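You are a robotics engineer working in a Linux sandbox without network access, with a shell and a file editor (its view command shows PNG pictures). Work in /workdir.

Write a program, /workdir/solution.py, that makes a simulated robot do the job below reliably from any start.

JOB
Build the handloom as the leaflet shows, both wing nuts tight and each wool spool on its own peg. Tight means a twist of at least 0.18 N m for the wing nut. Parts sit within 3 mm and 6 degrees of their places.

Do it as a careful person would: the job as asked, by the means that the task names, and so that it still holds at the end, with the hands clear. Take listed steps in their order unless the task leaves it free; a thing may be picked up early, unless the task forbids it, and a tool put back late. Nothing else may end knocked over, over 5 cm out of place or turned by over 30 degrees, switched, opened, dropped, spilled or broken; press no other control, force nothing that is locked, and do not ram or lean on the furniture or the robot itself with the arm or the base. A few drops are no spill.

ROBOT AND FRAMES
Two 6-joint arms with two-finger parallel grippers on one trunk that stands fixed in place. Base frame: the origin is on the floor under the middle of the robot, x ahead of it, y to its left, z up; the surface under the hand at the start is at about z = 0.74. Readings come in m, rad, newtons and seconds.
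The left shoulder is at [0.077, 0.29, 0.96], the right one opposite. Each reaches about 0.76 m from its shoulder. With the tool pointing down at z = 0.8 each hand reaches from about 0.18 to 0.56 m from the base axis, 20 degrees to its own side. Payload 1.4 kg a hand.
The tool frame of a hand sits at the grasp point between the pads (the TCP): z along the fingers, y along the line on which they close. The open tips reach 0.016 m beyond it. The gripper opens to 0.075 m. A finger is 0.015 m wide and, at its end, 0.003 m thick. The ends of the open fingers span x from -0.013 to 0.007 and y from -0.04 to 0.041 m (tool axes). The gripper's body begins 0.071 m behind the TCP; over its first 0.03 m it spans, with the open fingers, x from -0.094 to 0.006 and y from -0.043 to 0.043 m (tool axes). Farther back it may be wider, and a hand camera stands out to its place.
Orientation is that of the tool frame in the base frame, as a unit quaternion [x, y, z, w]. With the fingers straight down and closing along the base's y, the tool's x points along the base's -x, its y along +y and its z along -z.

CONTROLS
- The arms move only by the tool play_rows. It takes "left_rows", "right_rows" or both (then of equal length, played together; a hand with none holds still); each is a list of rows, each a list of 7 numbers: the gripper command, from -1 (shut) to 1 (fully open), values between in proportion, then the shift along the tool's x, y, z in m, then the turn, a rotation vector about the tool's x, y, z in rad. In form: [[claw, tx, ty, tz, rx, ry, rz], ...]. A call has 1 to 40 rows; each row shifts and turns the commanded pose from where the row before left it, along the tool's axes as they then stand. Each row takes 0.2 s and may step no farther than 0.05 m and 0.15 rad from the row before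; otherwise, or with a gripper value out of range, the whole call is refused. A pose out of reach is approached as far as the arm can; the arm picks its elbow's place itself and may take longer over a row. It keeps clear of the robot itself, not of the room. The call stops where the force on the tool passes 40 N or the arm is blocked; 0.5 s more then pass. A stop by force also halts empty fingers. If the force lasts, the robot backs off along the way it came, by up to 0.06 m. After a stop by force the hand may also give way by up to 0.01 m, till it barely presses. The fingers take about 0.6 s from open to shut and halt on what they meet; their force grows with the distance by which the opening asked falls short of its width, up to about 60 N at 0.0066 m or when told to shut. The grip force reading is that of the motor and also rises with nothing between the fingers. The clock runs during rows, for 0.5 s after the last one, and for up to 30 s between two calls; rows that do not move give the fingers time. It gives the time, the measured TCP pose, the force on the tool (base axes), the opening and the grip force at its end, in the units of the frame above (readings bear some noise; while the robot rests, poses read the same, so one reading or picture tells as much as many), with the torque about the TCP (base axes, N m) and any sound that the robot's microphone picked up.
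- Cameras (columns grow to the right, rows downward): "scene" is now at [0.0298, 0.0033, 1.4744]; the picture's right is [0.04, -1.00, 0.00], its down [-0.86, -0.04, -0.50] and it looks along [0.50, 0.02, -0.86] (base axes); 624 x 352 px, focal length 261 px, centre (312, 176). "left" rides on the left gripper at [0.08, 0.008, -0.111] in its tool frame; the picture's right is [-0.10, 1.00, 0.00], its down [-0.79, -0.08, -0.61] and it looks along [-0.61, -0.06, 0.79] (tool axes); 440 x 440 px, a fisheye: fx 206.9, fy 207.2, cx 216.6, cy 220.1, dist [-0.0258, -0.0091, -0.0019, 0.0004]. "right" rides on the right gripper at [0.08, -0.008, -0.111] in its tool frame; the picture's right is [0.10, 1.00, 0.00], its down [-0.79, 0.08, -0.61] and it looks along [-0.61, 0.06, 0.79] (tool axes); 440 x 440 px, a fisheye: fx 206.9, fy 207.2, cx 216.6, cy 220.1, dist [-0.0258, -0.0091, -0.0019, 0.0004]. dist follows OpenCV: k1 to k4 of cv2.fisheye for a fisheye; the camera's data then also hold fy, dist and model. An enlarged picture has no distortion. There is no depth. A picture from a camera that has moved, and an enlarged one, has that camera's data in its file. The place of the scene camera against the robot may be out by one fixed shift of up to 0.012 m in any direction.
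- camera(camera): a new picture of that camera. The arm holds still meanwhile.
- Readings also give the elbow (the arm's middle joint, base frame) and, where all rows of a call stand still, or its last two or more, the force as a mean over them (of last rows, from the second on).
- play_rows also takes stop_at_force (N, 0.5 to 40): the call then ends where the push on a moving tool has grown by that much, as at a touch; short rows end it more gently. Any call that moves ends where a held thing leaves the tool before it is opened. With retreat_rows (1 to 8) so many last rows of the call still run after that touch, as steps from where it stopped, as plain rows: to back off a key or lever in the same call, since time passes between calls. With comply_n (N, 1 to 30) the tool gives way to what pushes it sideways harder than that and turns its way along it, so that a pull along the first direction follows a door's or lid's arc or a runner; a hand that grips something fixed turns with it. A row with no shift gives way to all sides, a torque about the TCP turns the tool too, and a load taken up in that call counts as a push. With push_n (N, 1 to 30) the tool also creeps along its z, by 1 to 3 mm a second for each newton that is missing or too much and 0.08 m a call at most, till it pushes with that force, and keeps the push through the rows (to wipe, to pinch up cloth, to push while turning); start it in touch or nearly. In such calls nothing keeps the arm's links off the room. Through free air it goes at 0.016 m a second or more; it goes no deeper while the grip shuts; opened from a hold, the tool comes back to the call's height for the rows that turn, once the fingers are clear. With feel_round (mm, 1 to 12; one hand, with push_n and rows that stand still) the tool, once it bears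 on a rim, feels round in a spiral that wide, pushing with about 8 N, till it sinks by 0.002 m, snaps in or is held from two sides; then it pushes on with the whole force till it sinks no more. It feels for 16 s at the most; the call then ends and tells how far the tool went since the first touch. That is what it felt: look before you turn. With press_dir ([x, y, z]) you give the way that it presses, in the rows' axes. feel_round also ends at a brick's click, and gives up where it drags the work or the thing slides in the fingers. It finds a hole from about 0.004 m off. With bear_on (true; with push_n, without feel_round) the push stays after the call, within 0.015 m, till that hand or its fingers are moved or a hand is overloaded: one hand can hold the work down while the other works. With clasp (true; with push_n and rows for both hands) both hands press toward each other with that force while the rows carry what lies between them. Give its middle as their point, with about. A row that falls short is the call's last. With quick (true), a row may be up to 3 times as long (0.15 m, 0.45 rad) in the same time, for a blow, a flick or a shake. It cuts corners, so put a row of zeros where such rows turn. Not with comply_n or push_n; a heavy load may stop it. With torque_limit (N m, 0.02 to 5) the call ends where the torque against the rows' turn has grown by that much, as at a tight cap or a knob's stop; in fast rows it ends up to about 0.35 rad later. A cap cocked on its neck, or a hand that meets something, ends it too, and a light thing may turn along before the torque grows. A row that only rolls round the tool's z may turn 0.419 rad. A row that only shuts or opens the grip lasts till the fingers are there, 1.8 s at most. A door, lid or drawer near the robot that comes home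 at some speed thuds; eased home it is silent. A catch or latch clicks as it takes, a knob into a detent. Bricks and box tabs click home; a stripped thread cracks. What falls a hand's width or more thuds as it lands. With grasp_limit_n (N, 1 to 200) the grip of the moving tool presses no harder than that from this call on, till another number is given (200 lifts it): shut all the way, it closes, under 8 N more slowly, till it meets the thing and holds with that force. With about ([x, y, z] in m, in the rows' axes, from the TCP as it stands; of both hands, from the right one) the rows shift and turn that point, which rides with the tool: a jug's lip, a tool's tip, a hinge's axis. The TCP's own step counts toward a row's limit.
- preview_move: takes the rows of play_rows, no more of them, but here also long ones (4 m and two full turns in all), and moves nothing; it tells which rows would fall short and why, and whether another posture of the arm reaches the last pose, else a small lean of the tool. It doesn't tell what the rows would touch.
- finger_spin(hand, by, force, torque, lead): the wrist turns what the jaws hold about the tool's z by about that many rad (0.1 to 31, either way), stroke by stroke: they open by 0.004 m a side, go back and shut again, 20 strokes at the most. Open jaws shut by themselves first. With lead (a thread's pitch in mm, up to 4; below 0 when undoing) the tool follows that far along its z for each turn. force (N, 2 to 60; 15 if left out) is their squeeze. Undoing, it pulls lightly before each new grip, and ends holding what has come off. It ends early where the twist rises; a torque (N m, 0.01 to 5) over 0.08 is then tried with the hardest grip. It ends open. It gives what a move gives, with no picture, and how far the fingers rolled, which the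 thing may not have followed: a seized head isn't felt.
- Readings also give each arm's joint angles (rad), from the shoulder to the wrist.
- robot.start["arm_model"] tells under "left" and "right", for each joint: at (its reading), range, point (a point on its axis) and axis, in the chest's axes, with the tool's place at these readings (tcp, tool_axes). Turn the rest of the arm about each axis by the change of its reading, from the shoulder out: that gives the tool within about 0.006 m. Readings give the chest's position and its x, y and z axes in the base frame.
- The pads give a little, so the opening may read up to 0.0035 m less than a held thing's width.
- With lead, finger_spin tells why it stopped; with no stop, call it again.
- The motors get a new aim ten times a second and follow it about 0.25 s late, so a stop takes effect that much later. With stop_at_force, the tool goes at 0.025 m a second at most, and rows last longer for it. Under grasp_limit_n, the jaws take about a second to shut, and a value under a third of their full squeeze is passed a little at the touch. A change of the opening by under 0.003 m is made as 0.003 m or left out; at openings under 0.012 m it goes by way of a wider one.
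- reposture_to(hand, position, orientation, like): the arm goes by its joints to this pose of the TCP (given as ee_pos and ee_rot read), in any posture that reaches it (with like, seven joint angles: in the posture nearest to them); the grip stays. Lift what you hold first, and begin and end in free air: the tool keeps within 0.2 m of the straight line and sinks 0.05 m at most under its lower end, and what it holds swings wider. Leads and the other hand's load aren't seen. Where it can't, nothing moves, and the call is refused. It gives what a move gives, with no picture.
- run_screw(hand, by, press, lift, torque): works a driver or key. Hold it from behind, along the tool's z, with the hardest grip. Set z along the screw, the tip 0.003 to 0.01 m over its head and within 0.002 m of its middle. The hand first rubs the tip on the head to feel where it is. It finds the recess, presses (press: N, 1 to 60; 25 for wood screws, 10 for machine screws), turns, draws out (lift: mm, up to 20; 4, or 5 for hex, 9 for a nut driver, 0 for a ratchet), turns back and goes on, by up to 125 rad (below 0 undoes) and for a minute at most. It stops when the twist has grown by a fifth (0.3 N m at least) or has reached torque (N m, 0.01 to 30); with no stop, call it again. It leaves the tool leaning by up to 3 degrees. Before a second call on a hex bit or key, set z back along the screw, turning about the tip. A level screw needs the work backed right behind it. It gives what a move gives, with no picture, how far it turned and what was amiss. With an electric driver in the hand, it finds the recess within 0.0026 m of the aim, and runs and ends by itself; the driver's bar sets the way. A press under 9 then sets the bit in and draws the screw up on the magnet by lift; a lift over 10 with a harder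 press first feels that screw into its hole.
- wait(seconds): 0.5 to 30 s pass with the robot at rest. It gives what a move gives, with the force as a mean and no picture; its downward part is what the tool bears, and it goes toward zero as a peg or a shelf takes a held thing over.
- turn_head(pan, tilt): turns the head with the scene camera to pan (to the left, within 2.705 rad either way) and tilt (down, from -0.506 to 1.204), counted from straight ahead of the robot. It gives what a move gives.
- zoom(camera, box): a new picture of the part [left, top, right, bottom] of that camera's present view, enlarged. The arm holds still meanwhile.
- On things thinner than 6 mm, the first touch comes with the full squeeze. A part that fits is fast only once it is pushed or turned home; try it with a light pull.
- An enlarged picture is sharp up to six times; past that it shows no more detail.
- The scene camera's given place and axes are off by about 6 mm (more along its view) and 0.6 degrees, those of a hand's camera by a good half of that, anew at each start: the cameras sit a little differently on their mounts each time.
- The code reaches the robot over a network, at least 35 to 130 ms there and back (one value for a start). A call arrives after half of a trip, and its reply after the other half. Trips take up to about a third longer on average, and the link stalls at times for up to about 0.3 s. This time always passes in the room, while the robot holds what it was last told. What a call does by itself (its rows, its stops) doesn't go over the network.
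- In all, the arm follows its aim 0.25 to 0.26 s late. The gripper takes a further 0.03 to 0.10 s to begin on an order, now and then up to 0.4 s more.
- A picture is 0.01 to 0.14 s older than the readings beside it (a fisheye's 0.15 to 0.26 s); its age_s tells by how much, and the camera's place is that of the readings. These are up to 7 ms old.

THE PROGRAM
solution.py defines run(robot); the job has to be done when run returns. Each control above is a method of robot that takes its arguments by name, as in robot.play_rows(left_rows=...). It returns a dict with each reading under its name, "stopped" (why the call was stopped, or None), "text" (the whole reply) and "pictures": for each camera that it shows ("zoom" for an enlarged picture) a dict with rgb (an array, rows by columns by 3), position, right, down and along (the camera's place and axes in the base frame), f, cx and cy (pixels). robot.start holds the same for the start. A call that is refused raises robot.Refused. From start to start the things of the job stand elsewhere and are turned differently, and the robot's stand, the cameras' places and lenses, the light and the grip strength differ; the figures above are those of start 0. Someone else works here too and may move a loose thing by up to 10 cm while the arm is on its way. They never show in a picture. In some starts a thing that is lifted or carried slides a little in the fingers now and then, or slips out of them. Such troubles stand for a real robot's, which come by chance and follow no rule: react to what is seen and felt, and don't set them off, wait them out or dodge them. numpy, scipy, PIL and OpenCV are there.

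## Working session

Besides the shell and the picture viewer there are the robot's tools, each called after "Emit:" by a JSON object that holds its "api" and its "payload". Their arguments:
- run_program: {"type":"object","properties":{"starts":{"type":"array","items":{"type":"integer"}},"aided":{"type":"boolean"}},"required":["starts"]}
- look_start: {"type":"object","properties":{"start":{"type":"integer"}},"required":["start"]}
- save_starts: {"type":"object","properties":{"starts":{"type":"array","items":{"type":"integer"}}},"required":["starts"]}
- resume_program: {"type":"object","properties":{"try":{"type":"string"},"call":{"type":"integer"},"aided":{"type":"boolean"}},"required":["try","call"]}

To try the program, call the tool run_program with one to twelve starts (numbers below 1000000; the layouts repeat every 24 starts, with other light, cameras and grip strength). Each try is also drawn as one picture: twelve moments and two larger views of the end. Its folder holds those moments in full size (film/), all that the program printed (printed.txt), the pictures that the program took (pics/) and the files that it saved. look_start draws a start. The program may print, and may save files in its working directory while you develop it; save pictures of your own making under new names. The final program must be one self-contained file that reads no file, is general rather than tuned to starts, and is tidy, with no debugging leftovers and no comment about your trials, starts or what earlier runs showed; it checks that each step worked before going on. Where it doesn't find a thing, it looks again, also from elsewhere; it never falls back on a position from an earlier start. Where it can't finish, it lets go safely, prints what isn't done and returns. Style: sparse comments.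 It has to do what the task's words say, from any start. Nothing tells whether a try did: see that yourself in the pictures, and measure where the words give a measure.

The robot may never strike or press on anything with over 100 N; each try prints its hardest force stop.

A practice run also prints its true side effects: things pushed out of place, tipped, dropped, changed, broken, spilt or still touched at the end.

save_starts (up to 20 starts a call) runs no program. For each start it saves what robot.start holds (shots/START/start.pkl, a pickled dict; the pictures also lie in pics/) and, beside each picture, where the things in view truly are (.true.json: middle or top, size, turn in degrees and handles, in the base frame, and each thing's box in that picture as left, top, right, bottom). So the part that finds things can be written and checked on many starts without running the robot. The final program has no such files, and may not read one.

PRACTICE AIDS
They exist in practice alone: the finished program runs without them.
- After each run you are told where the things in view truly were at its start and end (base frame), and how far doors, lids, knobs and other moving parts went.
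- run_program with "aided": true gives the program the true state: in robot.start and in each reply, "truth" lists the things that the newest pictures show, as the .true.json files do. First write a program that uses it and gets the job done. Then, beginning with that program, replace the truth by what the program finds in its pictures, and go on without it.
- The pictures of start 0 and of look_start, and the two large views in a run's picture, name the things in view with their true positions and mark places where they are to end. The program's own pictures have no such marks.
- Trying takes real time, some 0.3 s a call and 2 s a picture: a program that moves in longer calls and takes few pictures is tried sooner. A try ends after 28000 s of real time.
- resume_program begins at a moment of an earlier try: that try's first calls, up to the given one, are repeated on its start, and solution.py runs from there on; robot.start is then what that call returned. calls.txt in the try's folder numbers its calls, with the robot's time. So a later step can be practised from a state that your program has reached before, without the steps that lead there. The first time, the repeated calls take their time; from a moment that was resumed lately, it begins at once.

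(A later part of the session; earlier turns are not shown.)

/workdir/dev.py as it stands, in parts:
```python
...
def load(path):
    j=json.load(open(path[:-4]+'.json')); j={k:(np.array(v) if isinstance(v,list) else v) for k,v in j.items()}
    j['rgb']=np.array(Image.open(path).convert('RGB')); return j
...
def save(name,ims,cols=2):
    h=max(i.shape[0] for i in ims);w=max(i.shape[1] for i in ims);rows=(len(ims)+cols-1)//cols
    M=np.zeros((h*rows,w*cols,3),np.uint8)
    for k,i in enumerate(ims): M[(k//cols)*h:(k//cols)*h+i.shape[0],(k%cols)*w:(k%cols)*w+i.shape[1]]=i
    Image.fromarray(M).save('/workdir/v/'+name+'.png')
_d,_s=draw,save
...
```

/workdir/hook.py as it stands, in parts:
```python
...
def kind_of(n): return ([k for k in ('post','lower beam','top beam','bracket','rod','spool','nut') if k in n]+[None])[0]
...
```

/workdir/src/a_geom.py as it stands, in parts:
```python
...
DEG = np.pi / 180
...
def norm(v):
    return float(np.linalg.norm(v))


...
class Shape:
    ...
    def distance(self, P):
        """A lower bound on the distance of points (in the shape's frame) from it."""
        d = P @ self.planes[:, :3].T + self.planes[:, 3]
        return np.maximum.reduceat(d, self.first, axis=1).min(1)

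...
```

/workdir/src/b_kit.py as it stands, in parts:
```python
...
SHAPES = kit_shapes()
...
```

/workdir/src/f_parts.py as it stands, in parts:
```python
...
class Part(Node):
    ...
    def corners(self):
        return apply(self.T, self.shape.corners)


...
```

Emit:
{"api": "run_program", "payload": {"starts": [4,7,8,12,16,21,3,13,2,5,18,20], "aided": true}}

```text
start 4: the program ran to its end; ended at 276 s after 184 calls; force stops 0; side effects: none; picture: runs/036_start4/film.png
truly, at the start (base frame, m): loom post middle [0.504, -0.24, 0.846], turned -90.0 degrees; forked bracket middle [0.558, 0.16, 0.756], turned -90.0 degrees; loom post middle [0.576, -0.24, 0.846], turned -90.0 degrees; forked bracket middle [0.59, 0.229, 0.756], turned 119.0 degrees; thick lower beam middle [0.578, -0.04, 0.765], turned -90.0 degrees; heddle rod middle [0.455, -0.359, 0.761], turned 0.0 degrees; dark top beam middle [0.508, -0.04, 0.762], turned -90.0 degrees; red wool spool middle [0.363, 0.167, 0.771], turned 63.0 degrees; blue wool spool middle [0.519, 0.303, 0.771], turned -34.0 degrees; cream wool spool middle [0.378, 0.271, 0.771], turned -5.0 degrees; orange wool spool middle [0.479, 0.174, 0.771], turned 9.0 degrees; wing nut middle [0.384, -0.248, 0.756], turned 33.0 degrees; wing nut middle [0.512, -0.287, 0.756], turned 154.0 degrees; loom base middle [0.38, -0.04, 0.774], turned -90.0 degrees; blue tray middle [0.455, -0.04, 0.753], turned -90.0 degrees
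truly, at the end (base frame, m): loom post middle [0.504, -0.24, 0.846], turned -90.0 degrees; forked bracket middle [0.496, 0.13, 0.762], turned -158.0 degrees; loom post middle [0.682, -0.245, 0.761], turned -91.0 degrees; forked bracket middle [0.59, 0.229, 0.756], turned 119.0 degrees; thick lower beam middle [0.578, -0.04, 0.765], turned -90.0 degrees; heddle rod middle [0.448, -0.361, 0.761], turned 0.0 degrees; dark top beam middle [0.508, -0.04, 0.762], turned -91.0 degrees; red wool spool middle [0.363, 0.167, 0.771], turned 63.0 degrees; blue wool spool middle [0.519, 0.303, 0.771], turned -34.0 degrees; cream wool spool middle [0.378, 0.271, 0.771], turned -5.0 degrees; orange wool spool middle [0.478, 0.068, 0.782], turned 30.0 degrees; wing nut middle [0.389, -0.155, 0.78], turned 30.0 degrees; wing nut middle [0.512, -0.287, 0.756], turned 154.0 degrees
done

start 7: the program ran to its end; ended at 265 s after 180 calls; force stops 0; side effects: none; picture: runs/036_start7/film.png
truly, at the start (base frame, m): loom post middle [0.504, -0.29, 0.846], turned -90.0 degrees; forked bracket middle [0.468, 0.109, 0.756], turned 73.0 degrees; loom post middle [0.576, -0.29, 0.846], turned -90.0 degrees; forked bracket middle [0.513, 0.233, 0.756], turned -144.0 degrees; thick lower beam middle [0.578, -0.09, 0.765], turned -90.0 degrees; heddle rod middle [0.455, -0.409, 0.761], turned 0.0 degrees; dark top beam middle [0.508, -0.09, 0.762], turned -90.0 degrees; red wool spool middle [0.442, 0.235, 0.771], turned -175.0 degrees; blue wool spool middle [0.306, 0.2, 0.771], turned 131.0 degrees; cream wool spool middle [0.383, 0.187, 0.771], turned 100.0 degrees; orange wool spool middle [0.323, 0.131, 0.771], turned 47.0 degrees; wing nut middle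 [0.304, -0.329, 0.756], turned 104.0 degrees; wing nut middle [0.539, -0.361, 0.756], turned -54.0 degrees; loom base middle [0.38, -0.09, 0.774], turned -90.0 degrees; blue tray middle [0.455, -0.09, 0.753], turned -90.0 degrees
truly, at the end (base frame, m): loom post middle [0.504, -0.29, 0.846], turned -90.0 degrees; forked bracket middle [0.468, 0.109, 0.756], turned 73.0 degrees; loom post middle [0.549, -0.279, 0.866], turned -90.0 degrees; forked bracket middle [0.508, 0.23, 0.756], turned -143.0 degrees; thick lower beam middle [0.558, -0.088, 0.765], turned -90.0 degrees; heddle rod middle [0.455, -0.409, 0.761], turned 0.0 degrees; dark top beam middle [0.508, -0.09, 0.762], turned -90.0 degrees; red wool spool middle [0.442, 0.235, 0.771], turned -175.0 degrees; blue wool spool middle [0.306, 0.2, 0.771], turned 131.0 degrees; cream wool spool middle [0.383, 0.187, 0.771], turned 100.0 degrees; orange wool spool middle [0.413, 0.025, 0.79], turned 86.0 degrees; wing nut middle [0.304, -0.329, 0.756], turned 104.0 degrees; wing nut middle [0.495, -0.349, 0.754], turned -120.0 degrees
done

start 8: the program ran to its end; ended at 260 s after 175 calls; force stops 0; side effects: none; picture: runs/036_start8/film.png
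truly, at the start (base frame, m): loom post middle [0.504, -0.19, 0.846], turned -90.0 degrees; forked bracket middle [0.538, 0.188, 0.756], turned -15.0 degrees; loom post middle [0.576, -0.19, 0.846], turned -90.0 degrees; forked bracket middle [0.555, 0.302, 0.756], turned -45.0 degrees; thick lower beam middle [0.562, 0.003, 0.765], turned -91.0 degrees; heddle rod middle [0.455, -0.309, 0.761], turned 0.0 degrees; dark top beam middle [0.508, 0.01, 0.762], turned -90.0 degrees; red wool spool middle [0.474, 0.257, 0.771], turned -113.0 degrees; blue wool spool middle [0.671, 0.329, 0.765], turned 142.0 degrees; cream wool spool middle [0.309, 0.35, 0.771], turned -59.0 degrees; orange wool spool middle [0.379, 0.247, 0.771], turned -131.0 degrees; wing nut middle [0.339, -0.229, 0.756], turned 155.0 degrees; wing nut middle [0.468, -0.244, 0.756], turned 153.0 degrees
truly, at the end (base frame, m): loom post middle [0.504, -0.19, 0.846], turned -90.0 degrees; forked bracket middle [0.538, 0.188, 0.756], turned -15.0 degrees; loom post middle [0.511, -0.066, 0.782], turned -179.0 degrees; forked bracket middle [0.542, 0.28, 0.756], turned -47.0 degrees; thick lower beam middle [0.562, 0.003, 0.765], turned -90.0 degrees; heddle rod middle [0.48, -0.309, 0.761], turned 0.0 degrees; dark top beam middle [0.508, 0.01, 0.762], turned -89.0 degrees; red wool spool middle [0.474, 0.257, 0.771], turned -113.0 degrees; blue wool spool middle [0.702, 0.286, 0.765], turned 144.0 degrees; cream wool spool middle [0.309, 0.35, 0.771], turned -59.0 degrees; orange wool spool middle [0.379, 0.247, 0.771], turned -131.0 degrees; wing nut middle [0.466, -0.131, 0.754], turned 30.0 degrees; wing nut middle [0.468, -0.244, 0.756], turned 153.0 degrees
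done

start 12: the program ran to its end; ended at 290 s after 193 calls; force stops 0; side effects: none; picture: runs/036_start12/film.png
truly, at the start (base frame, m): loom post middle [0.504, -0.14, 0.846], turned -90.0 degrees; forked bracket middle [0.605, 0.324, 0.756], turned 5.0 degrees; loom post middle [0.576, -0.14, 0.846], turned -90.0 degrees; forked bracket middle [0.535, 0.328, 0.756], turned 140.0 degrees; thick lower beam middle [0.578, 0.06, 0.765], turned -90.0 degrees; heddle rod middle [0.455, -0.259, 0.761], turned 0.0 degrees; dark top beam middle [0.509, 0.106, 0.762], turned 91.0 degrees; red wool spool middle [0.467, 0.406, 0.771], turned 74.0 degrees; blue wool spool middle [0.261, 0.191, 0.765], turned -55.0 degrees; cream wool spool middle [0.436, 0.328, 0.771], turned -46.0 degrees; orange wool spool middle [0.31, 0.405, 0.771], turned 71.0 degrees; wing nut middle [0.523, -0.21, 0.756], turned -82.0 degrees; wing nut middle [0.409, -0.336, 0.75], turned -138.0 degrees; loom base middle [0.38, 0.06, 0.774], turned -90.0 degrees; blue tray middle [0.455, 0.06, 0.753], turned -90.0 degrees
truly, at the end (base frame, m): loom post middle [0.369, -0.138, 0.758], turned -89.0 degrees; forked bracket middle [0.554, 0.275, 0.756], turned -26.0 degrees; loom post middle [0.576, -0.14, 0.846], turned -90.0 degrees; forked bracket middle [0.535, 0.328, 0.756], turned 140.0 degrees; thick lower beam middle [0.578, 0.06, 0.765], turned -90.0 degrees; heddle rod middle [0.399, -0.467, 0.747], turned -24.0 degrees; dark top beam middle [0.509, 0.106, 0.762], turned 91.0 degrees; red wool spool middle [0.467, 0.406, 0.771], turned 74.0 degrees; blue wool spool middle [0.261, 0.191, 0.765], turned -55.0 degrees; cream wool spool middle [0.396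, 0.124, 0.797], turned -49.0 degrees; orange wool spool middle [0.31, 0.405, 0.771], turned 71.0 degrees; wing nut middle [0.523, -0.21, 0.756], turned -82.0 degrees; wing nut middle [0.315, -0.364, 0.748], turned 146.0 degrees
done

start 16: the program ran to its end; ended at 282 s after 187 calls; force stops 0; side effects: none; picture: runs/036_start16/film.png
truly, at the start (base frame, m): loom post middle [0.504, -0.14, 0.846], turned -90.0 degrees; forked bracket middle [0.42, 0.402, 0.756], turned -115.0 degrees; loom post middle [0.576, -0.14, 0.846], turned -90.0 degrees; forked bracket middle [0.544, 0.312, 0.756], turned -139.0 degrees; thick lower beam middle [0.578, 0.084, 0.765], turned 97.0 degrees; heddle rod middle [0.455, -0.259, 0.761], turned 0.0 degrees; dark top beam middle [0.508, 0.06, 0.762], turned -90.0 degrees; red wool spool middle [0.666, 0.38, 0.765], turned -8.0 degrees; blue wool spool middle [0.338, 0.234, 0.771], turned -170.0 degrees; cream wool spool middle [0.366, 0.319, 0.771], turned -46.0 degrees; orange wool spool middle [0.455, 0.295, 0.771], turned 8.0 degrees; wing nut middle [0.415, -0.201, 0.756], turned 50.0 degrees; wing nut middle [0.443, -0.355, 0.75], turned -60.0 degrees; loom base middle [0.38, 0.06, 0.774], turned -90.0 degrees; blue tray middle [0.455, 0.06, 0.753], turned -90.0 degrees
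truly, at the end (base frame, m): loom post middle [0.58, -0.058, 0.761], turned -68.0 degrees; forked bracket middle [0.42, 0.403, 0.756], turned -115.0 degrees; loom post middle [0.576, -0.14, 0.846], turned -90.0 degrees; forked bracket middle [0.522, 0.257, 0.756], turned -134.0 degrees; thick lower beam middle [0.578, 0.085, 0.765], turned 96.0 degrees; heddle rod middle [0.387, -0.481, 0.747], turned -26.0 degrees; dark top beam middle [0.508, 0.06, 0.762], turned -90.0 degrees; red wool spool middle [0.666, 0.38, 0.765], turned -8.0 degrees; blue wool spool middle [0.339, 0.233, 0.771], turned -170.0 degrees; cream wool spool middle [0.366, 0.319, 0.771], turned -46.0 degrees; orange wool spool middle [0.455, 0.295, 0.771], turned 8.0 degrees; wing nut middle [0.398, -0.167, 0.754], turned 89.0 degrees; wing nut middle [0.443, -0.355, 0.75], turned -60.0 degrees
done

start 21: the program ran to its end; ended at 255 s after 184 calls; force stops 0; side effects: none; picture: runs/036_start21/film.png
truly, at the start (base frame, m): loom post middle [0.504, -0.19, 0.846], turned -90.0 degrees; forked bracket middle [0.525, 0.209, 0.756], turned -99.0 degrees; loom post middle [0.576, -0.19, 0.846], turned -90.0 degrees; forked bracket middle [0.533, 0.313, 0.756], turned 89.0 degrees; thick lower beam middle [0.578, 0.01, 0.765], turned -90.0 degrees; heddle rod middle [0.455, -0.309, 0.761], turned 0.0 degrees; dark top beam middle [0.508, 0.01, 0.762], turned -90.0 degrees; red wool spool middle [0.304, 0.295, 0.771], turned -144.0 degrees; blue wool spool middle [0.305, 0.202, 0.771], turned -107.0 degrees; cream wool spool middle [0.378, 0.238, 0.771], turned 87.0 degrees; orange wool spool middle [0.388, 0.356, 0.771], turned 95.0 degrees; wing nut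 middle [0.38, -0.403, 0.75], turned -119.0 degrees; wing nut middle [0.41, -0.198, 0.756], turned -150.0 degrees; loom base middle [0.38, 0.01, 0.774], turned -90.0 degrees; blue tray middle [0.455, 0.01, 0.753], turned -90.0 degrees
truly, at the end (base frame, m): loom post middle [0.504, -0.19, 0.846], turned -90.0 degrees; forked bracket middle [0.491, 0.188, 0.756], turned 62.0 degrees; loom post middle [0.409, 0.02, 0.782], turned 61.0 degrees; forked bracket middle [0.533, 0.313, 0.756], turned 89.0 degrees; thick lower beam middle [0.578, 0.01, 0.765], turned -90.0 degrees; heddle rod middle [0.463, -0.31, 0.761], turned 0.0 degrees; dark top beam middle [0.508, 0.01, 0.762], turned -90.0 degrees; red wool spool middle [0.304, 0.295, 0.771], turned -144.0 degrees; blue wool spool middle [0.305, 0.202, 0.771], turned -107.0 degrees; cream wool spool middle [0.378, 0.238, 0.771], turned 87.0 degrees; orange wool spool middle [0.433, 0.166, 0.771], turned 96.0 degrees; wing nut middle [0.25, -0.328, 0.747], turned -159.0 degrees; wing nut middle [0.41, -0.198, 0.756], turned -150.0 degrees
done

start 3: the program ran to its end; ended at 278 s after 199 calls; force stops 0; side effects: lm nut0 on the floor; picture: runs/036_start3/film.png
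truly, at the start (base frame, m): loom post middle [0.568, -0.154, 0.846], turned -90.0 degrees; forked bracket middle [0.55, 0.239, 0.756], turned -2.0 degrees; loom post middle [0.64, -0.154, 0.846], turned -90.0 degrees; forked bracket middle [0.64, 0.307, 0.756], turned -126.0 degrees; thick lower beam middle [0.642, 0.046, 0.765], turned -90.0 degrees; heddle rod middle [0.519, -0.273, 0.761], turned 0.0 degrees; dark top beam middle [0.572, 0.046, 0.762], turned -90.0 degrees; red wool spool middle [0.313, 0.097, 0.765], turned 169.0 degrees; blue wool spool middle [0.314, 0.33, 0.765], turned 27.0 degrees; cream wool spool middle [0.445, 0.329, 0.771], turned -63.0 degrees; orange wool spool middle [0.429, 0.264, 0.771], turned -33.0 degrees; wing nut middle [0.324, -0.123, 0.75], turned 71.0 degrees; wing nut middle [0.559, -0.225, 0.756], turned 159.0 degrees; loom base middle [0.444, 0.046, 0.774], turned -90.0 degrees; blue tray middle [0.519, 0.046, 0.753], turned -90.0 degrees
truly, at the end (base frame, m): loom post middle [0.409, -0.113, 0.761], turned -90.0 degrees; forked bracket middle [0.551, 0.24, 0.756], turned -2.0 degrees; loom post middle [0.64, -0.154, 0.846], turned -90.0 degrees; forked bracket middle [0.532, 0.202, 0.762], turned -173.0 degrees; thick lower beam middle [0.642, 0.046, 0.765], turned -90.0 degrees; heddle rod middle [0.519, -0.273, 0.761], turned 0.0 degrees; dark top beam middle [0.484, 0.047, 0.78], turned -90.0 degrees; red wool spool middle [0.313, 0.097, 0.765], turned 169.0 degrees; blue wool spool middle [0.314, 0.33, 0.765], turned 27.0 degrees; cream wool spool middle [0.437, 0.114, 0.797], turned -35.0 degrees; orange wool spool middle [0.429, 0.264, 0.771], turned -33.0 degrees; wing nut middle [0.559, -0.225,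 0.756], turned 159.0 degrees
done

start 13: the program ran to its end; ended at 273 s after 180 calls; force stops 0; side effects: none; picture: runs/036_start13/film.png
truly, at the start (base frame, m): loom post middle [0.504, -0.24, 0.846], turned -90.0 degrees; forked bracket middle [0.474, 0.165, 0.756], turned 108.0 degrees; loom post middle [0.576, -0.24, 0.846], turned -90.0 degrees; forked bracket middle [0.709, 0.237, 0.75], turned -174.0 degrees; thick lower beam middle [0.578, -0.04, 0.765], turned -90.0 degrees; heddle rod middle [0.455, -0.359, 0.761], turned 0.0 degrees; dark top beam middle [0.508, -0.04, 0.762], turned -90.0 degrees; red wool spool middle [0.305, 0.295, 0.771], turned -107.0 degrees; blue wool spool middle [0.501, 0.304, 0.771], turned -39.0 degrees; cream wool spool middle [0.373, 0.188, 0.771], turned -148.0 degrees; orange wool spool middle [0.572, 0.252, 0.771], turned -139.0 degrees; wing nut middle [0.309, -0.295, 0.756], turned -24.0 degrees; loom base middle [0.38, -0.04, 0.774], turned -90.0 degrees; blue tray middle [0.455, -0.04, 0.753], turned -90.0 degrees
truly, at the end (base frame, m): loom post middle [0.504, -0.24, 0.846], turned -90.0 degrees; forked bracket middle [0.42, 0.14, 0.756], turned 43.0 degrees; loom post middle [0.534, -0.414, 0.766], turned 89.0 degrees; forked bracket middle [0.709, 0.237, 0.75], turned -174.0 degrees; thick lower beam middle [0.578, -0.04, 0.765], turned -90.0 degrees; heddle rod middle [0.455, -0.36, 0.761], turned -1.0 degrees; dark top beam middle [0.42, -0.039, 0.78], turned -90.0 degrees; red wool spool middle [0.305, 0.295, 0.771], turned -107.0 degrees; blue wool spool middle [0.501, 0.304, 0.771], turned -39.0 degrees; cream wool spool middle [0.357, -0.027, 0.797], turned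 -107.0 degrees; orange wool spool middle [0.572, 0.252, 0.771], turned -139.0 degrees; wing nut middle [0.669, -0.32, 0.75], turned 107.0 degrees; wing nut middle [0.423, -0.192, 0.756], turned -31.0 degrees
done

start 2: the program ran to its end; ended at 254 s after 184 calls; force stops 0; side effects: none; picture: runs/036_start2/film.png
truly, at the start (base frame, m): loom post middle [0.504, -0.24, 0.846], turned -90.0 degrees; forked bracket middle [0.357, 0.291, 0.756], turned -88.0 degrees; loom post middle [0.576, -0.24, 0.846], turned -90.0 degrees; forked bracket middle [0.586, 0.277, 0.756], turned 84.0 degrees; thick lower beam middle [0.578, -0.04, 0.765], turned -90.0 degrees; heddle rod middle [0.455, -0.359, 0.761], turned 0.0 degrees; dark top beam middle [0.508, -0.04, 0.762], turned -90.0 degrees; red wool spool middle [0.559, 0.171, 0.771], turned -108.0 degrees; blue wool spool middle [0.369, 0.204, 0.771], turned 172.0 degrees; cream wool spool middle [0.453, 0.184, 0.771], turned -150.0 degrees; orange wool spool middle [0.259, 0.166, 0.765], turned 146.0 degrees; wing nut middle [0.308, -0.284, 0.756], turned -46.0 degrees; wing nut middle [0.582, -0.308, 0.756], turned 109.0 degrees
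truly, at the end (base frame, m): loom post middle [0.387, -0.205, 0.757], turned -2.0 degrees; forked bracket middle [0.417, 0.093, 0.782], turned -90.0 degrees; loom post middle [0.576, -0.24, 0.846], turned -90.0 degrees; forked bracket middle [0.586, 0.277, 0.756], turned 84.0 degrees; thick lower beam middle [0.578, -0.04, 0.765], turned -90.0 degrees; heddle rod middle [0.45, -0.361, 0.761], turned 0.0 degrees; dark top beam middle [0.508, -0.04, 0.762], turned -90.0 degrees; red wool spool middle [0.377, 0.063, 0.797], turned -108.0 degrees; blue wool spool middle [0.369, 0.204, 0.771], turned 172.0 degrees; cream wool spool middle [0.453, 0.184, 0.771], turned -150.0 degrees; orange wool spool middle [0.259, 0.166, 0.765], turned 146.0 degrees; wing nut middle [0.582, -0.308, 0.756], turned 109.0 degrees
done

start 5: the program ran to its end; ended at 264 s after 176 calls; force stops 0; side effects: none; picture: runs/036_start5/film.png
truly, at the start (base frame, m): loom post middle [0.504, -0.19, 0.846], turned -90.0 degrees; forked bracket middle [0.507, 0.215, 0.756], turned 175.0 degrees; loom post middle [0.576, -0.19, 0.846], turned -90.0 degrees; forked bracket middle [0.367, 0.334, 0.756], turned -170.0 degrees; thick lower beam middle [0.578, 0.01, 0.765], turned -90.0 degrees; heddle rod middle [0.455, -0.309, 0.761], turned 0.0 degrees; dark top beam middle [0.508, 0.01, 0.762], turned -90.0 degrees; red wool spool middle [0.381, 0.231, 0.771], turned -159.0 degrees; blue wool spool middle [0.261, 0.204, 0.765], turned -117.0 degrees; cream wool spool middle [0.311, 0.306, 0.771], turned 180.0 degrees; orange wool spool middle [0.261, -0.05, 0.765], turned 113.0 degrees; wing nut middle [0.344, -0.176, 0.756], turned -170.0 degrees; wing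 nut middle [0.25, -0.176, 0.75], turned 81.0 degrees; loom base middle [0.38, 0.01, 0.774], turned -90.0 degrees; blue tray middle [0.455, 0.01, 0.753], turned -90.0 degrees
truly, at the end (base frame, m): loom post middle [0.492, -0.182, 0.866], turned -91.0 degrees; forked bracket middle [0.469, 0.169, 0.756], turned -148.0 degrees; loom post middle [0.576, -0.19, 0.846], turned -90.0 degrees; forked bracket middle [0.367, 0.334, 0.756], turned -170.0 degrees; thick lower beam middle [0.578, 0.01, 0.765], turned -90.0 degrees; heddle rod middle [0.454, -0.309, 0.761], turned 0.0 degrees; dark top beam middle [0.508, 0.01, 0.762], turned -90.0 degrees; red wool spool middle [0.381, 0.231, 0.771], turned -159.0 degrees; blue wool spool middle [0.261, 0.204, 0.765], turned -117.0 degrees; cream wool spool middle [0.334, 0.262, 0.771], turned -175.0 degrees; orange wool spool middle [0.261, -0.05, 0.765], turned 113.0 degrees; wing nut middle [0.367, -0.027, 0.78], turned -129.0 degrees; wing nut middle [0.25, -0.176, 0.75], turned 81.0 degrees
done

start 18: the program ran to its end; ended at 249 s after 176 calls; force stops 0; side effects: none; picture: runs/036_start18/film.png
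truly, at the start (base frame, m): loom post middle [0.454, -0.34, 0.846], turned -90.0 degrees; forked bracket middle [0.468, 0.051, 0.756], turned 53.0 degrees; loom post middle [0.526, -0.34, 0.846], turned -90.0 degrees; forked bracket middle [0.496, 0.194, 0.756], turned 126.0 degrees; thick lower beam middle [0.528, -0.14, 0.765], turned -90.0 degrees; heddle rod middle [0.405, -0.459, 0.761], turned 0.0 degrees; dark top beam middle [0.458, -0.14, 0.762], turned -90.0 degrees; red wool spool middle [0.348, 0.164, 0.771], turned -180.0 degrees; blue wool spool middle [0.556, 0.022, 0.771], turned 29.0 degrees; cream wool spool middle [0.281, 0.074, 0.771], turned 100.0 degrees; orange wool spool middle [0.624, 0.165, 0.765], turned -136.0 degrees; wing nut middle [0.211, -0.094, 0.75], turned 50.0 degrees; wing nut middle [0.357, -0.603, 0.75], turned -80.0 degrees; loom base middle [0.33, -0.14, 0.774], turned -90.0 degrees; blue tray middle [0.405, -0.14, 0.753], turned -90.0 degrees; brass weight of 500 g middle [0.5, 0.65, 0.779], turned 90.0 degrees
truly, at the end (base frame, m): loom post middle [0.454, -0.34, 0.846], turned -90.0 degrees; forked bracket middle [0.432, 0.026, 0.756], turned 26.0 degrees; loom post middle [0.552, -0.21, 0.786], turned -90.0 degrees; forked bracket middle [0.496, 0.194, 0.756], turned 126.0 degrees; thick lower beam middle [0.528, -0.14, 0.765], turned -90.0 degrees; heddle rod middle [0.426, -0.469, 0.765], turned 0.0 degrees; dark top beam middle [0.458, -0.14, 0.762], turned -90.0 degrees; red wool spool middle [0.348, 0.164, 0.771], turned -180.0 degrees; blue wool spool middle [0.556, 0.022, 0.771], turned 29.0 degrees; cream wool spool middle [0.335, -0.036, 0.79], turned 141.0 degrees; orange wool spool middle [0.624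, 0.165, 0.765], turned -136.0 degrees; wing nut middle [0.211, -0.094, 0.75], turned 50.0 degrees; wing nut middle [0.298, -0.587, 0.748], turned -84.0 degrees; brass weight of 500 g middle [0.5, 0.65, 0.779], turned 90.0 degrees
done

start 20: the program ran to its end; ended at 284 s after 195 calls; force stops 0; side effects: none; picture: runs/036_start20/film.png
truly, at the start (base frame, m): loom post middle [0.504, -0.19, 0.846], turned -90.0 degrees; forked bracket middle [0.444, 0.317, 0.756], turned -172.0 degrees; loom post middle [0.576, -0.19, 0.846], turned -90.0 degrees; forked bracket middle [0.713, 0.277, 0.75], turned -146.0 degrees; thick lower beam middle [0.578, 0.01, 0.765], turned -90.0 degrees; heddle rod middle [0.455, -0.309, 0.761], turned 0.0 degrees; dark top beam middle [0.508, 0.01, 0.762], turned -90.0 degrees; red wool spool middle [0.334, 0.272, 0.771], turned 30.0 degrees; blue wool spool middle [0.489, 0.172, 0.771], turned -95.0 degrees; cream wool spool middle [0.41, 0.236, 0.771], turned 120.0 degrees; orange wool spool middle [0.579, 0.276, 0.771], turned -170.0 degrees; wing nut middle [0.257, -0.262, 0.75], turned -114.0 degrees; wing nut middle [0.328, -0.197, 0.756], turned -67.0 degrees; loom base middle [0.38, 0.01, 0.774], turned -90.0 degrees; blue tray middle [0.455, 0.01, 0.753], turned -90.0 degrees
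truly, at the end (base frame, m): loom post middle [0.504, -0.19, 0.846], turned -90.0 degrees; forked bracket middle [0.444, 0.257, 0.756], turned -149.0 degrees; loom post middle [0.644, -0.086, 0.756], turned -173.0 degrees; forked bracket middle [0.713, 0.277, 0.75], turned -146.0 degrees; thick lower beam middle [0.578, 0.01, 0.765], turned -90.0 degrees; heddle rod middle [0.403, -0.266, 0.757], turned 15.0 degrees; dark top beam middle [0.508, 0.01, 0.762], turned -90.0 degrees; red wool spool middle [0.334, 0.272, 0.771], turned 30.0 degrees; blue wool spool middle [0.327, 0.074, 0.79], turned -109.0 degrees; cream wool spool middle [0.41, 0.236, 0.771], turned 120.0 degrees; orange wool spool middle [0.579, 0.276, 0.771], turned -170.0 degrees; wing nut middle [0.257, -0.262, 0.75], turned -114.0 degrees; wing nut middle [0.393, -0.183, 0.754], turned 45.0 degrees
done
```

```bash
cd /workdir && cat > /tmp/m.py <<'E'
import sys,glob,pickle,numpy as np
from PIL import Image
R=sys.argv[1];ims=[]
for s in sys.argv[2:]:
    f=sorted(glob.glob(f'/workdir/runs/{R}_start{s}/o/*_s.jpg'))[-1]
    tr=pickle.load(open(f[:-4]+'.pkl','rb'))[-1]
    y=np.mean([t['centre'][1] for t in tr if 'lower' in t['name']] or [0]);u=int((0.66-y)*1000)
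    ims.append(Image.open(f).crop((u-430,110,u+530,700)).resize((640,393),Image.LANCZOS))
M=Image.new('RGB',(640*3,393*((len(ims)+2)//3)))
for k,i in enumerate(ims): M.paste(i,(k%3*640,k//3*393))
M.save('/workdir/v/a.png')
E
./py /tmp/m.py 036 4 7 8 12 16 21 3 13 2 5 18 20; python3 - <<'E'
import pickle,glob
f=sorted(glob.glob('/workdir/runs/036_start4/o/*_s.pkl'))[-1]
for t in pickle.load(open(f,'rb'))[-1][:3]: print(t)
E
```

```text
{'name': 'loom post', 'centre': [0.504, -0.24, 0.846], 'size': [0.026, 0.026, 0.198], 'yaw': -90.0, 'tilt': 0, 'foot_top_z': [0.747, 0.945]}
{'name': 'forked bracket', 'centre': [0.496, 0.13, 0.762], 'size': [0.032, 0.066, 0.021], 'yaw': -158.0, 'tilt': 90, 'foot_top_z': [0.746, 0.778]}
{'name': 'loom post', 'centre': [0.682, -0.245, 0.761], 'size': [0.026, 0.026, 0.198], 'yaw': -91.0, 'tilt': 100, 'foot_top_z': [0.731, 0.791]}
```

View /workdir/v/a.png

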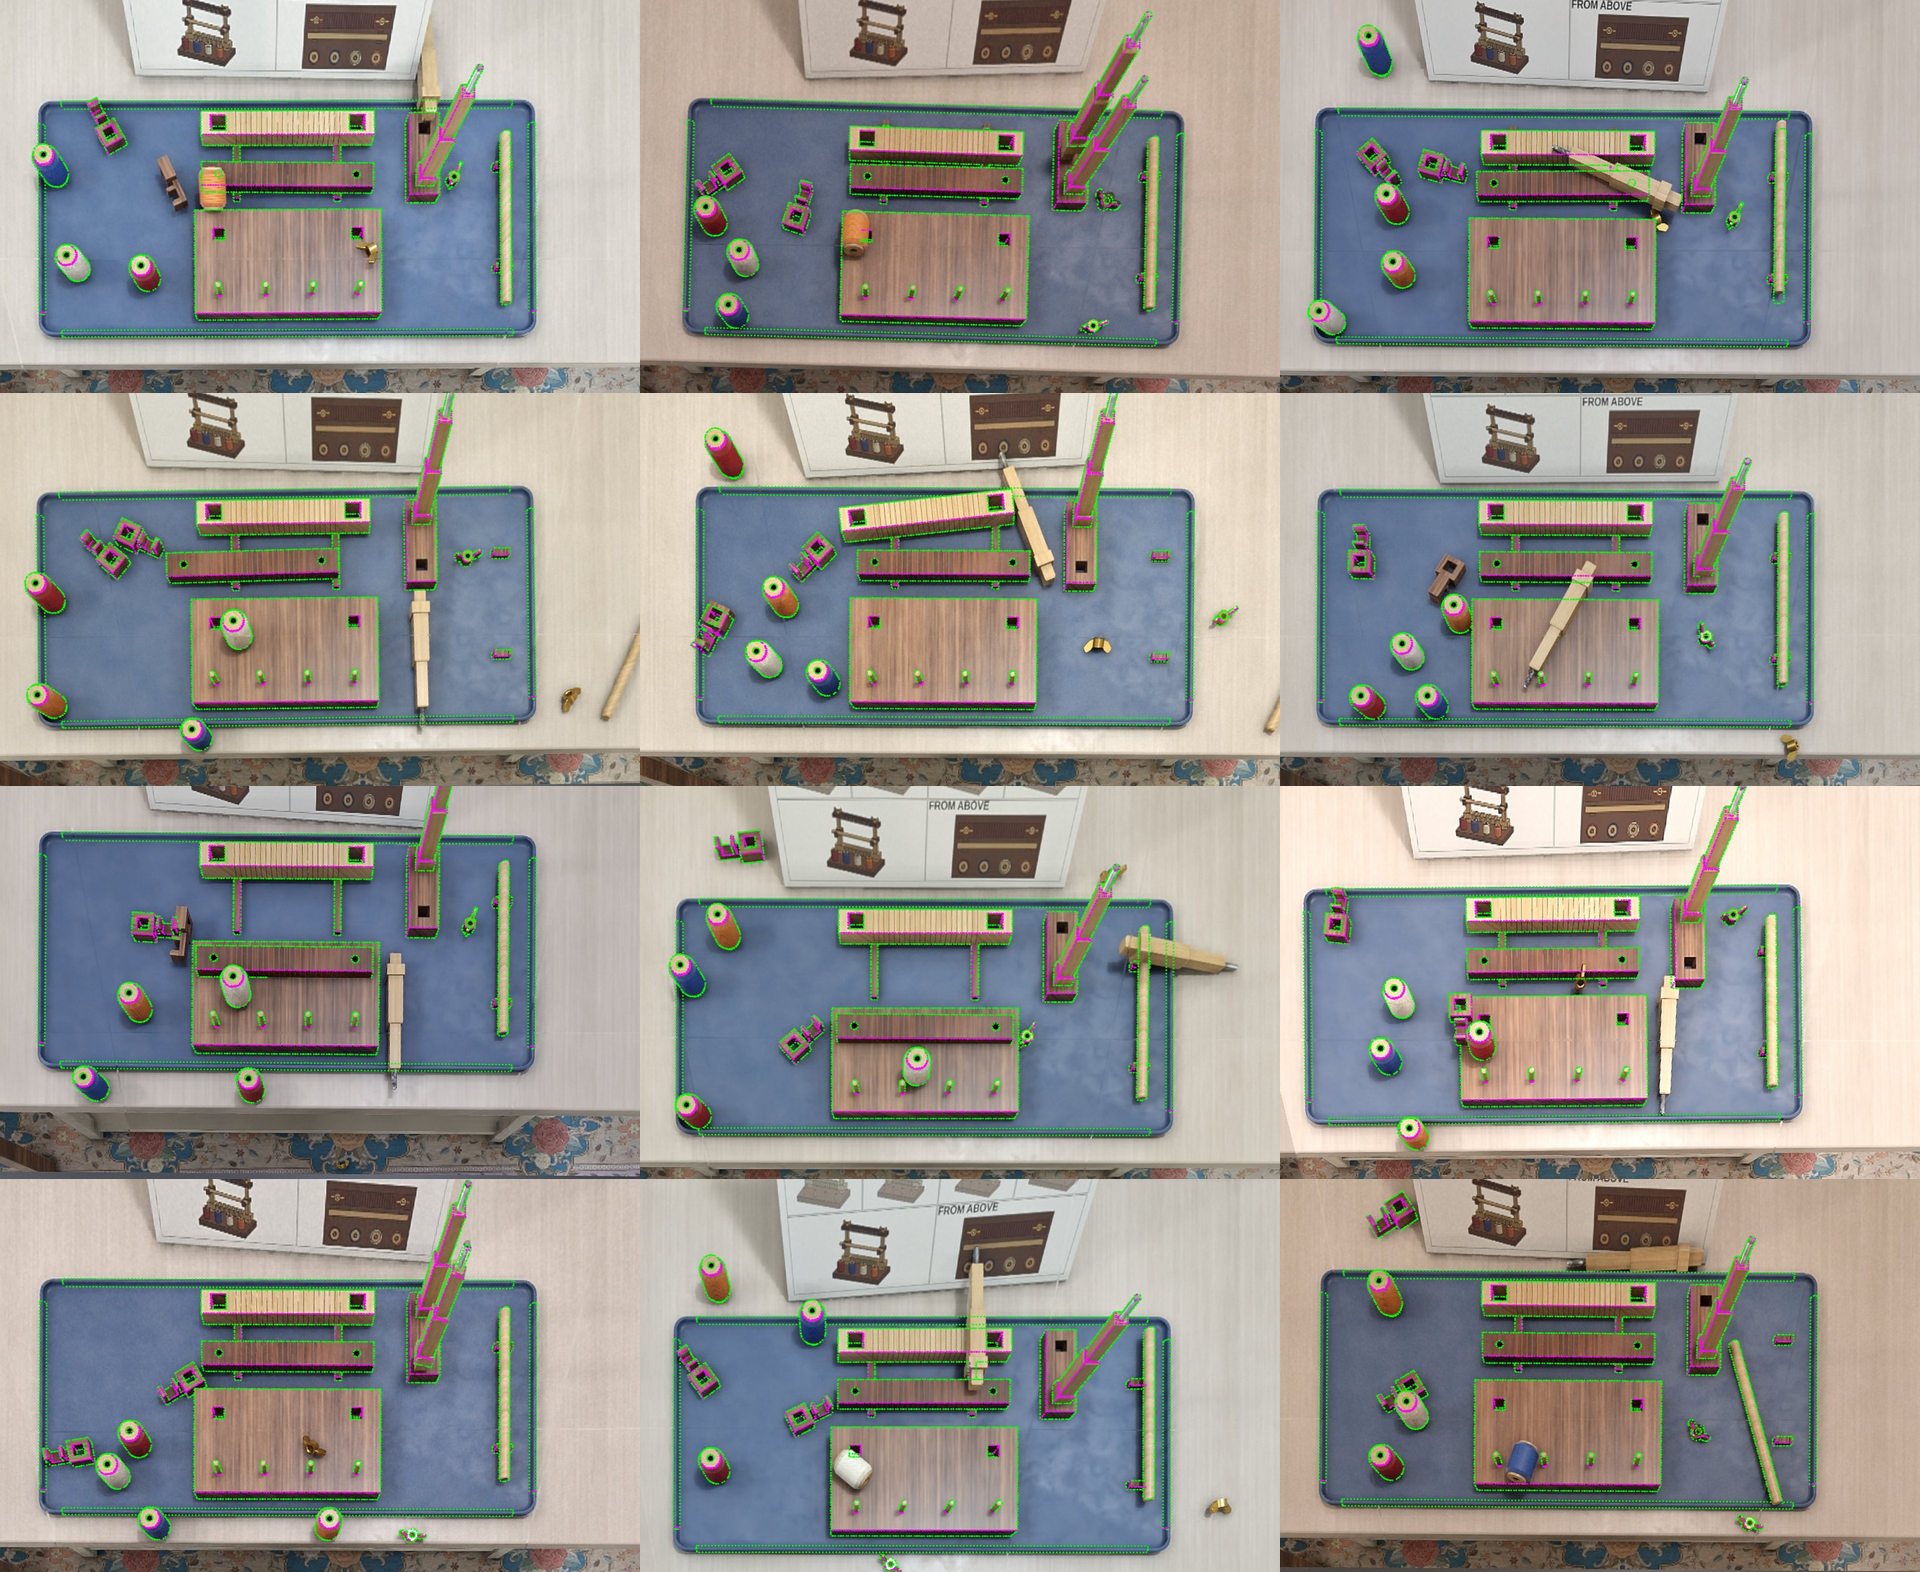

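```bash
cd /workdir && cat > /tmp/t.py <<'E'
from dev import *
for d in sorted(glob.glob('/workdir/runs/036_start*')):
    fs=sorted(glob.glob(d+'/o/*_s.pkl'));tr=pickle.load(open(fs[-1],'rb'))[-1]
    print(d[-7:],'; '.join('%s %d z%.0f'%(kind_of(t['name']),t['tilt'],t['centre'][2]*1e3) for t in tr if kind_of(t['name']) and t['tilt']>2 and 'rod' not in t['name']))
for k in ('nut','bracket','post'):
    s=SHAPES[k];rng=np.random.default_rng(0);P=s.middle+rng.uniform(-1,1,(200000,3))*s.half;c=P[s.distance(P)<0].mean(0)
    print(k,'com',c*1e3,'middle',s.middle*1e3)
    h=ConvexHull(s.corners)
    for eq in np.unique(h.equations.round(4)+0.,axis=0):
        n=eq[:3]/norm(eq[:3]);F=s.corners[s.corners@n>(s.corners@n).max()-0.15e-3]
        B=np.linalg.svd(n[None])[2][1:]
        try: m=-(ConvexHull(F@B.T).equations@np.r_[c@B.T,1]).max()
        except Exception: continue
        if m>0.3e-3 and n[1]<=0 : print('   down',n,'tilt %.1f margin %.1f h %.1f'%(np.arccos(-n[2])/DEG,m*1e3,((s.corners-c)@n).max()*1e3))
E
./py /tmp/t.py
```

```text
start12 post 90 z758; nut 127 z748
start13 post 103 z766
start16 post 89 z761; nut 127 z754
start18 post 90 z786; spool 90 z790; nut 90 z748
_start2 post 92 z757; nut 123 z766
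start20 post 94 z756; spool 90 z790; nut 127 z754
start21 bracket 173 z756; post 90 z782; nut 135 z747
_start3 post 89 z761; bracket 90 z762
_start4 bracket 90 z762; post 100 z761; spool 58 z782; nut 90 z780
_start5 nut 127 z780
_start7 spool 90 z790; nut 127 z754
_start8 post 89 z782; nut 90 z754
nut com [-0.03 -0.01  6.96] middle [0.  0.  9.3]
   down [-0.34 -0.94  0.  ] tilt 90.0 margin 0.8 h 8.5
   down [-0.13 -0.99  0.  ] tilt 90.0 margin 1.1 h 8.5
   down [ 0.   -0.76  0.65] tilt 130.7 margin 2.3 h 8.9
   down [ 0.  0. -1.] tilt 0.0 margin 8.5 h 7.0
   down [0. 0. 1.] tilt 180.0 margin 1.8 h 11.6
   down [ 0.13 -0.99  0.  ] tilt 90.0 margin 1.1 h 8.5
   down [ 0.34 -0.94  0.  ] tilt 90.0 margin 0.7 h 8.6
bracket com [-12.5   -0.03   7.73] middle [-17.05   0.    10.35]
   down [-1.  0.  0.] tilt 90.0 margin 7.7 h 37.5
   down [ 0. -1.  0.] tilt 90.0 margin 3.4 h 15.9
   down [ 0.  0. -1.] tilt 0.0 margin 15.9 h 7.7
   down [0.13 0.   0.99] tilt 172.4 margin 10.1 h 11.6
   down [1. 0. 0.] tilt 90.0 margin 7.7 h 28.4
post com [-0.01 -0.03 77.62] middle [ 0.  0. 99.]
   down [-1.    0.    0.03] tilt 91.9 margin 11.3 h 11.3
   down [ 0.   -1.    0.03] tilt 91.9 margin 11.3 h 11.3
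   down [ 0.  0. -1.] tilt 0.0 margin 6.9 h 77.6
   down [0. 0. 1.] tilt 180.0 margin 2.9 h 120.4
   down [1.   0.   0.03] tilt 91.9 margin 11.3 h 11.3
```

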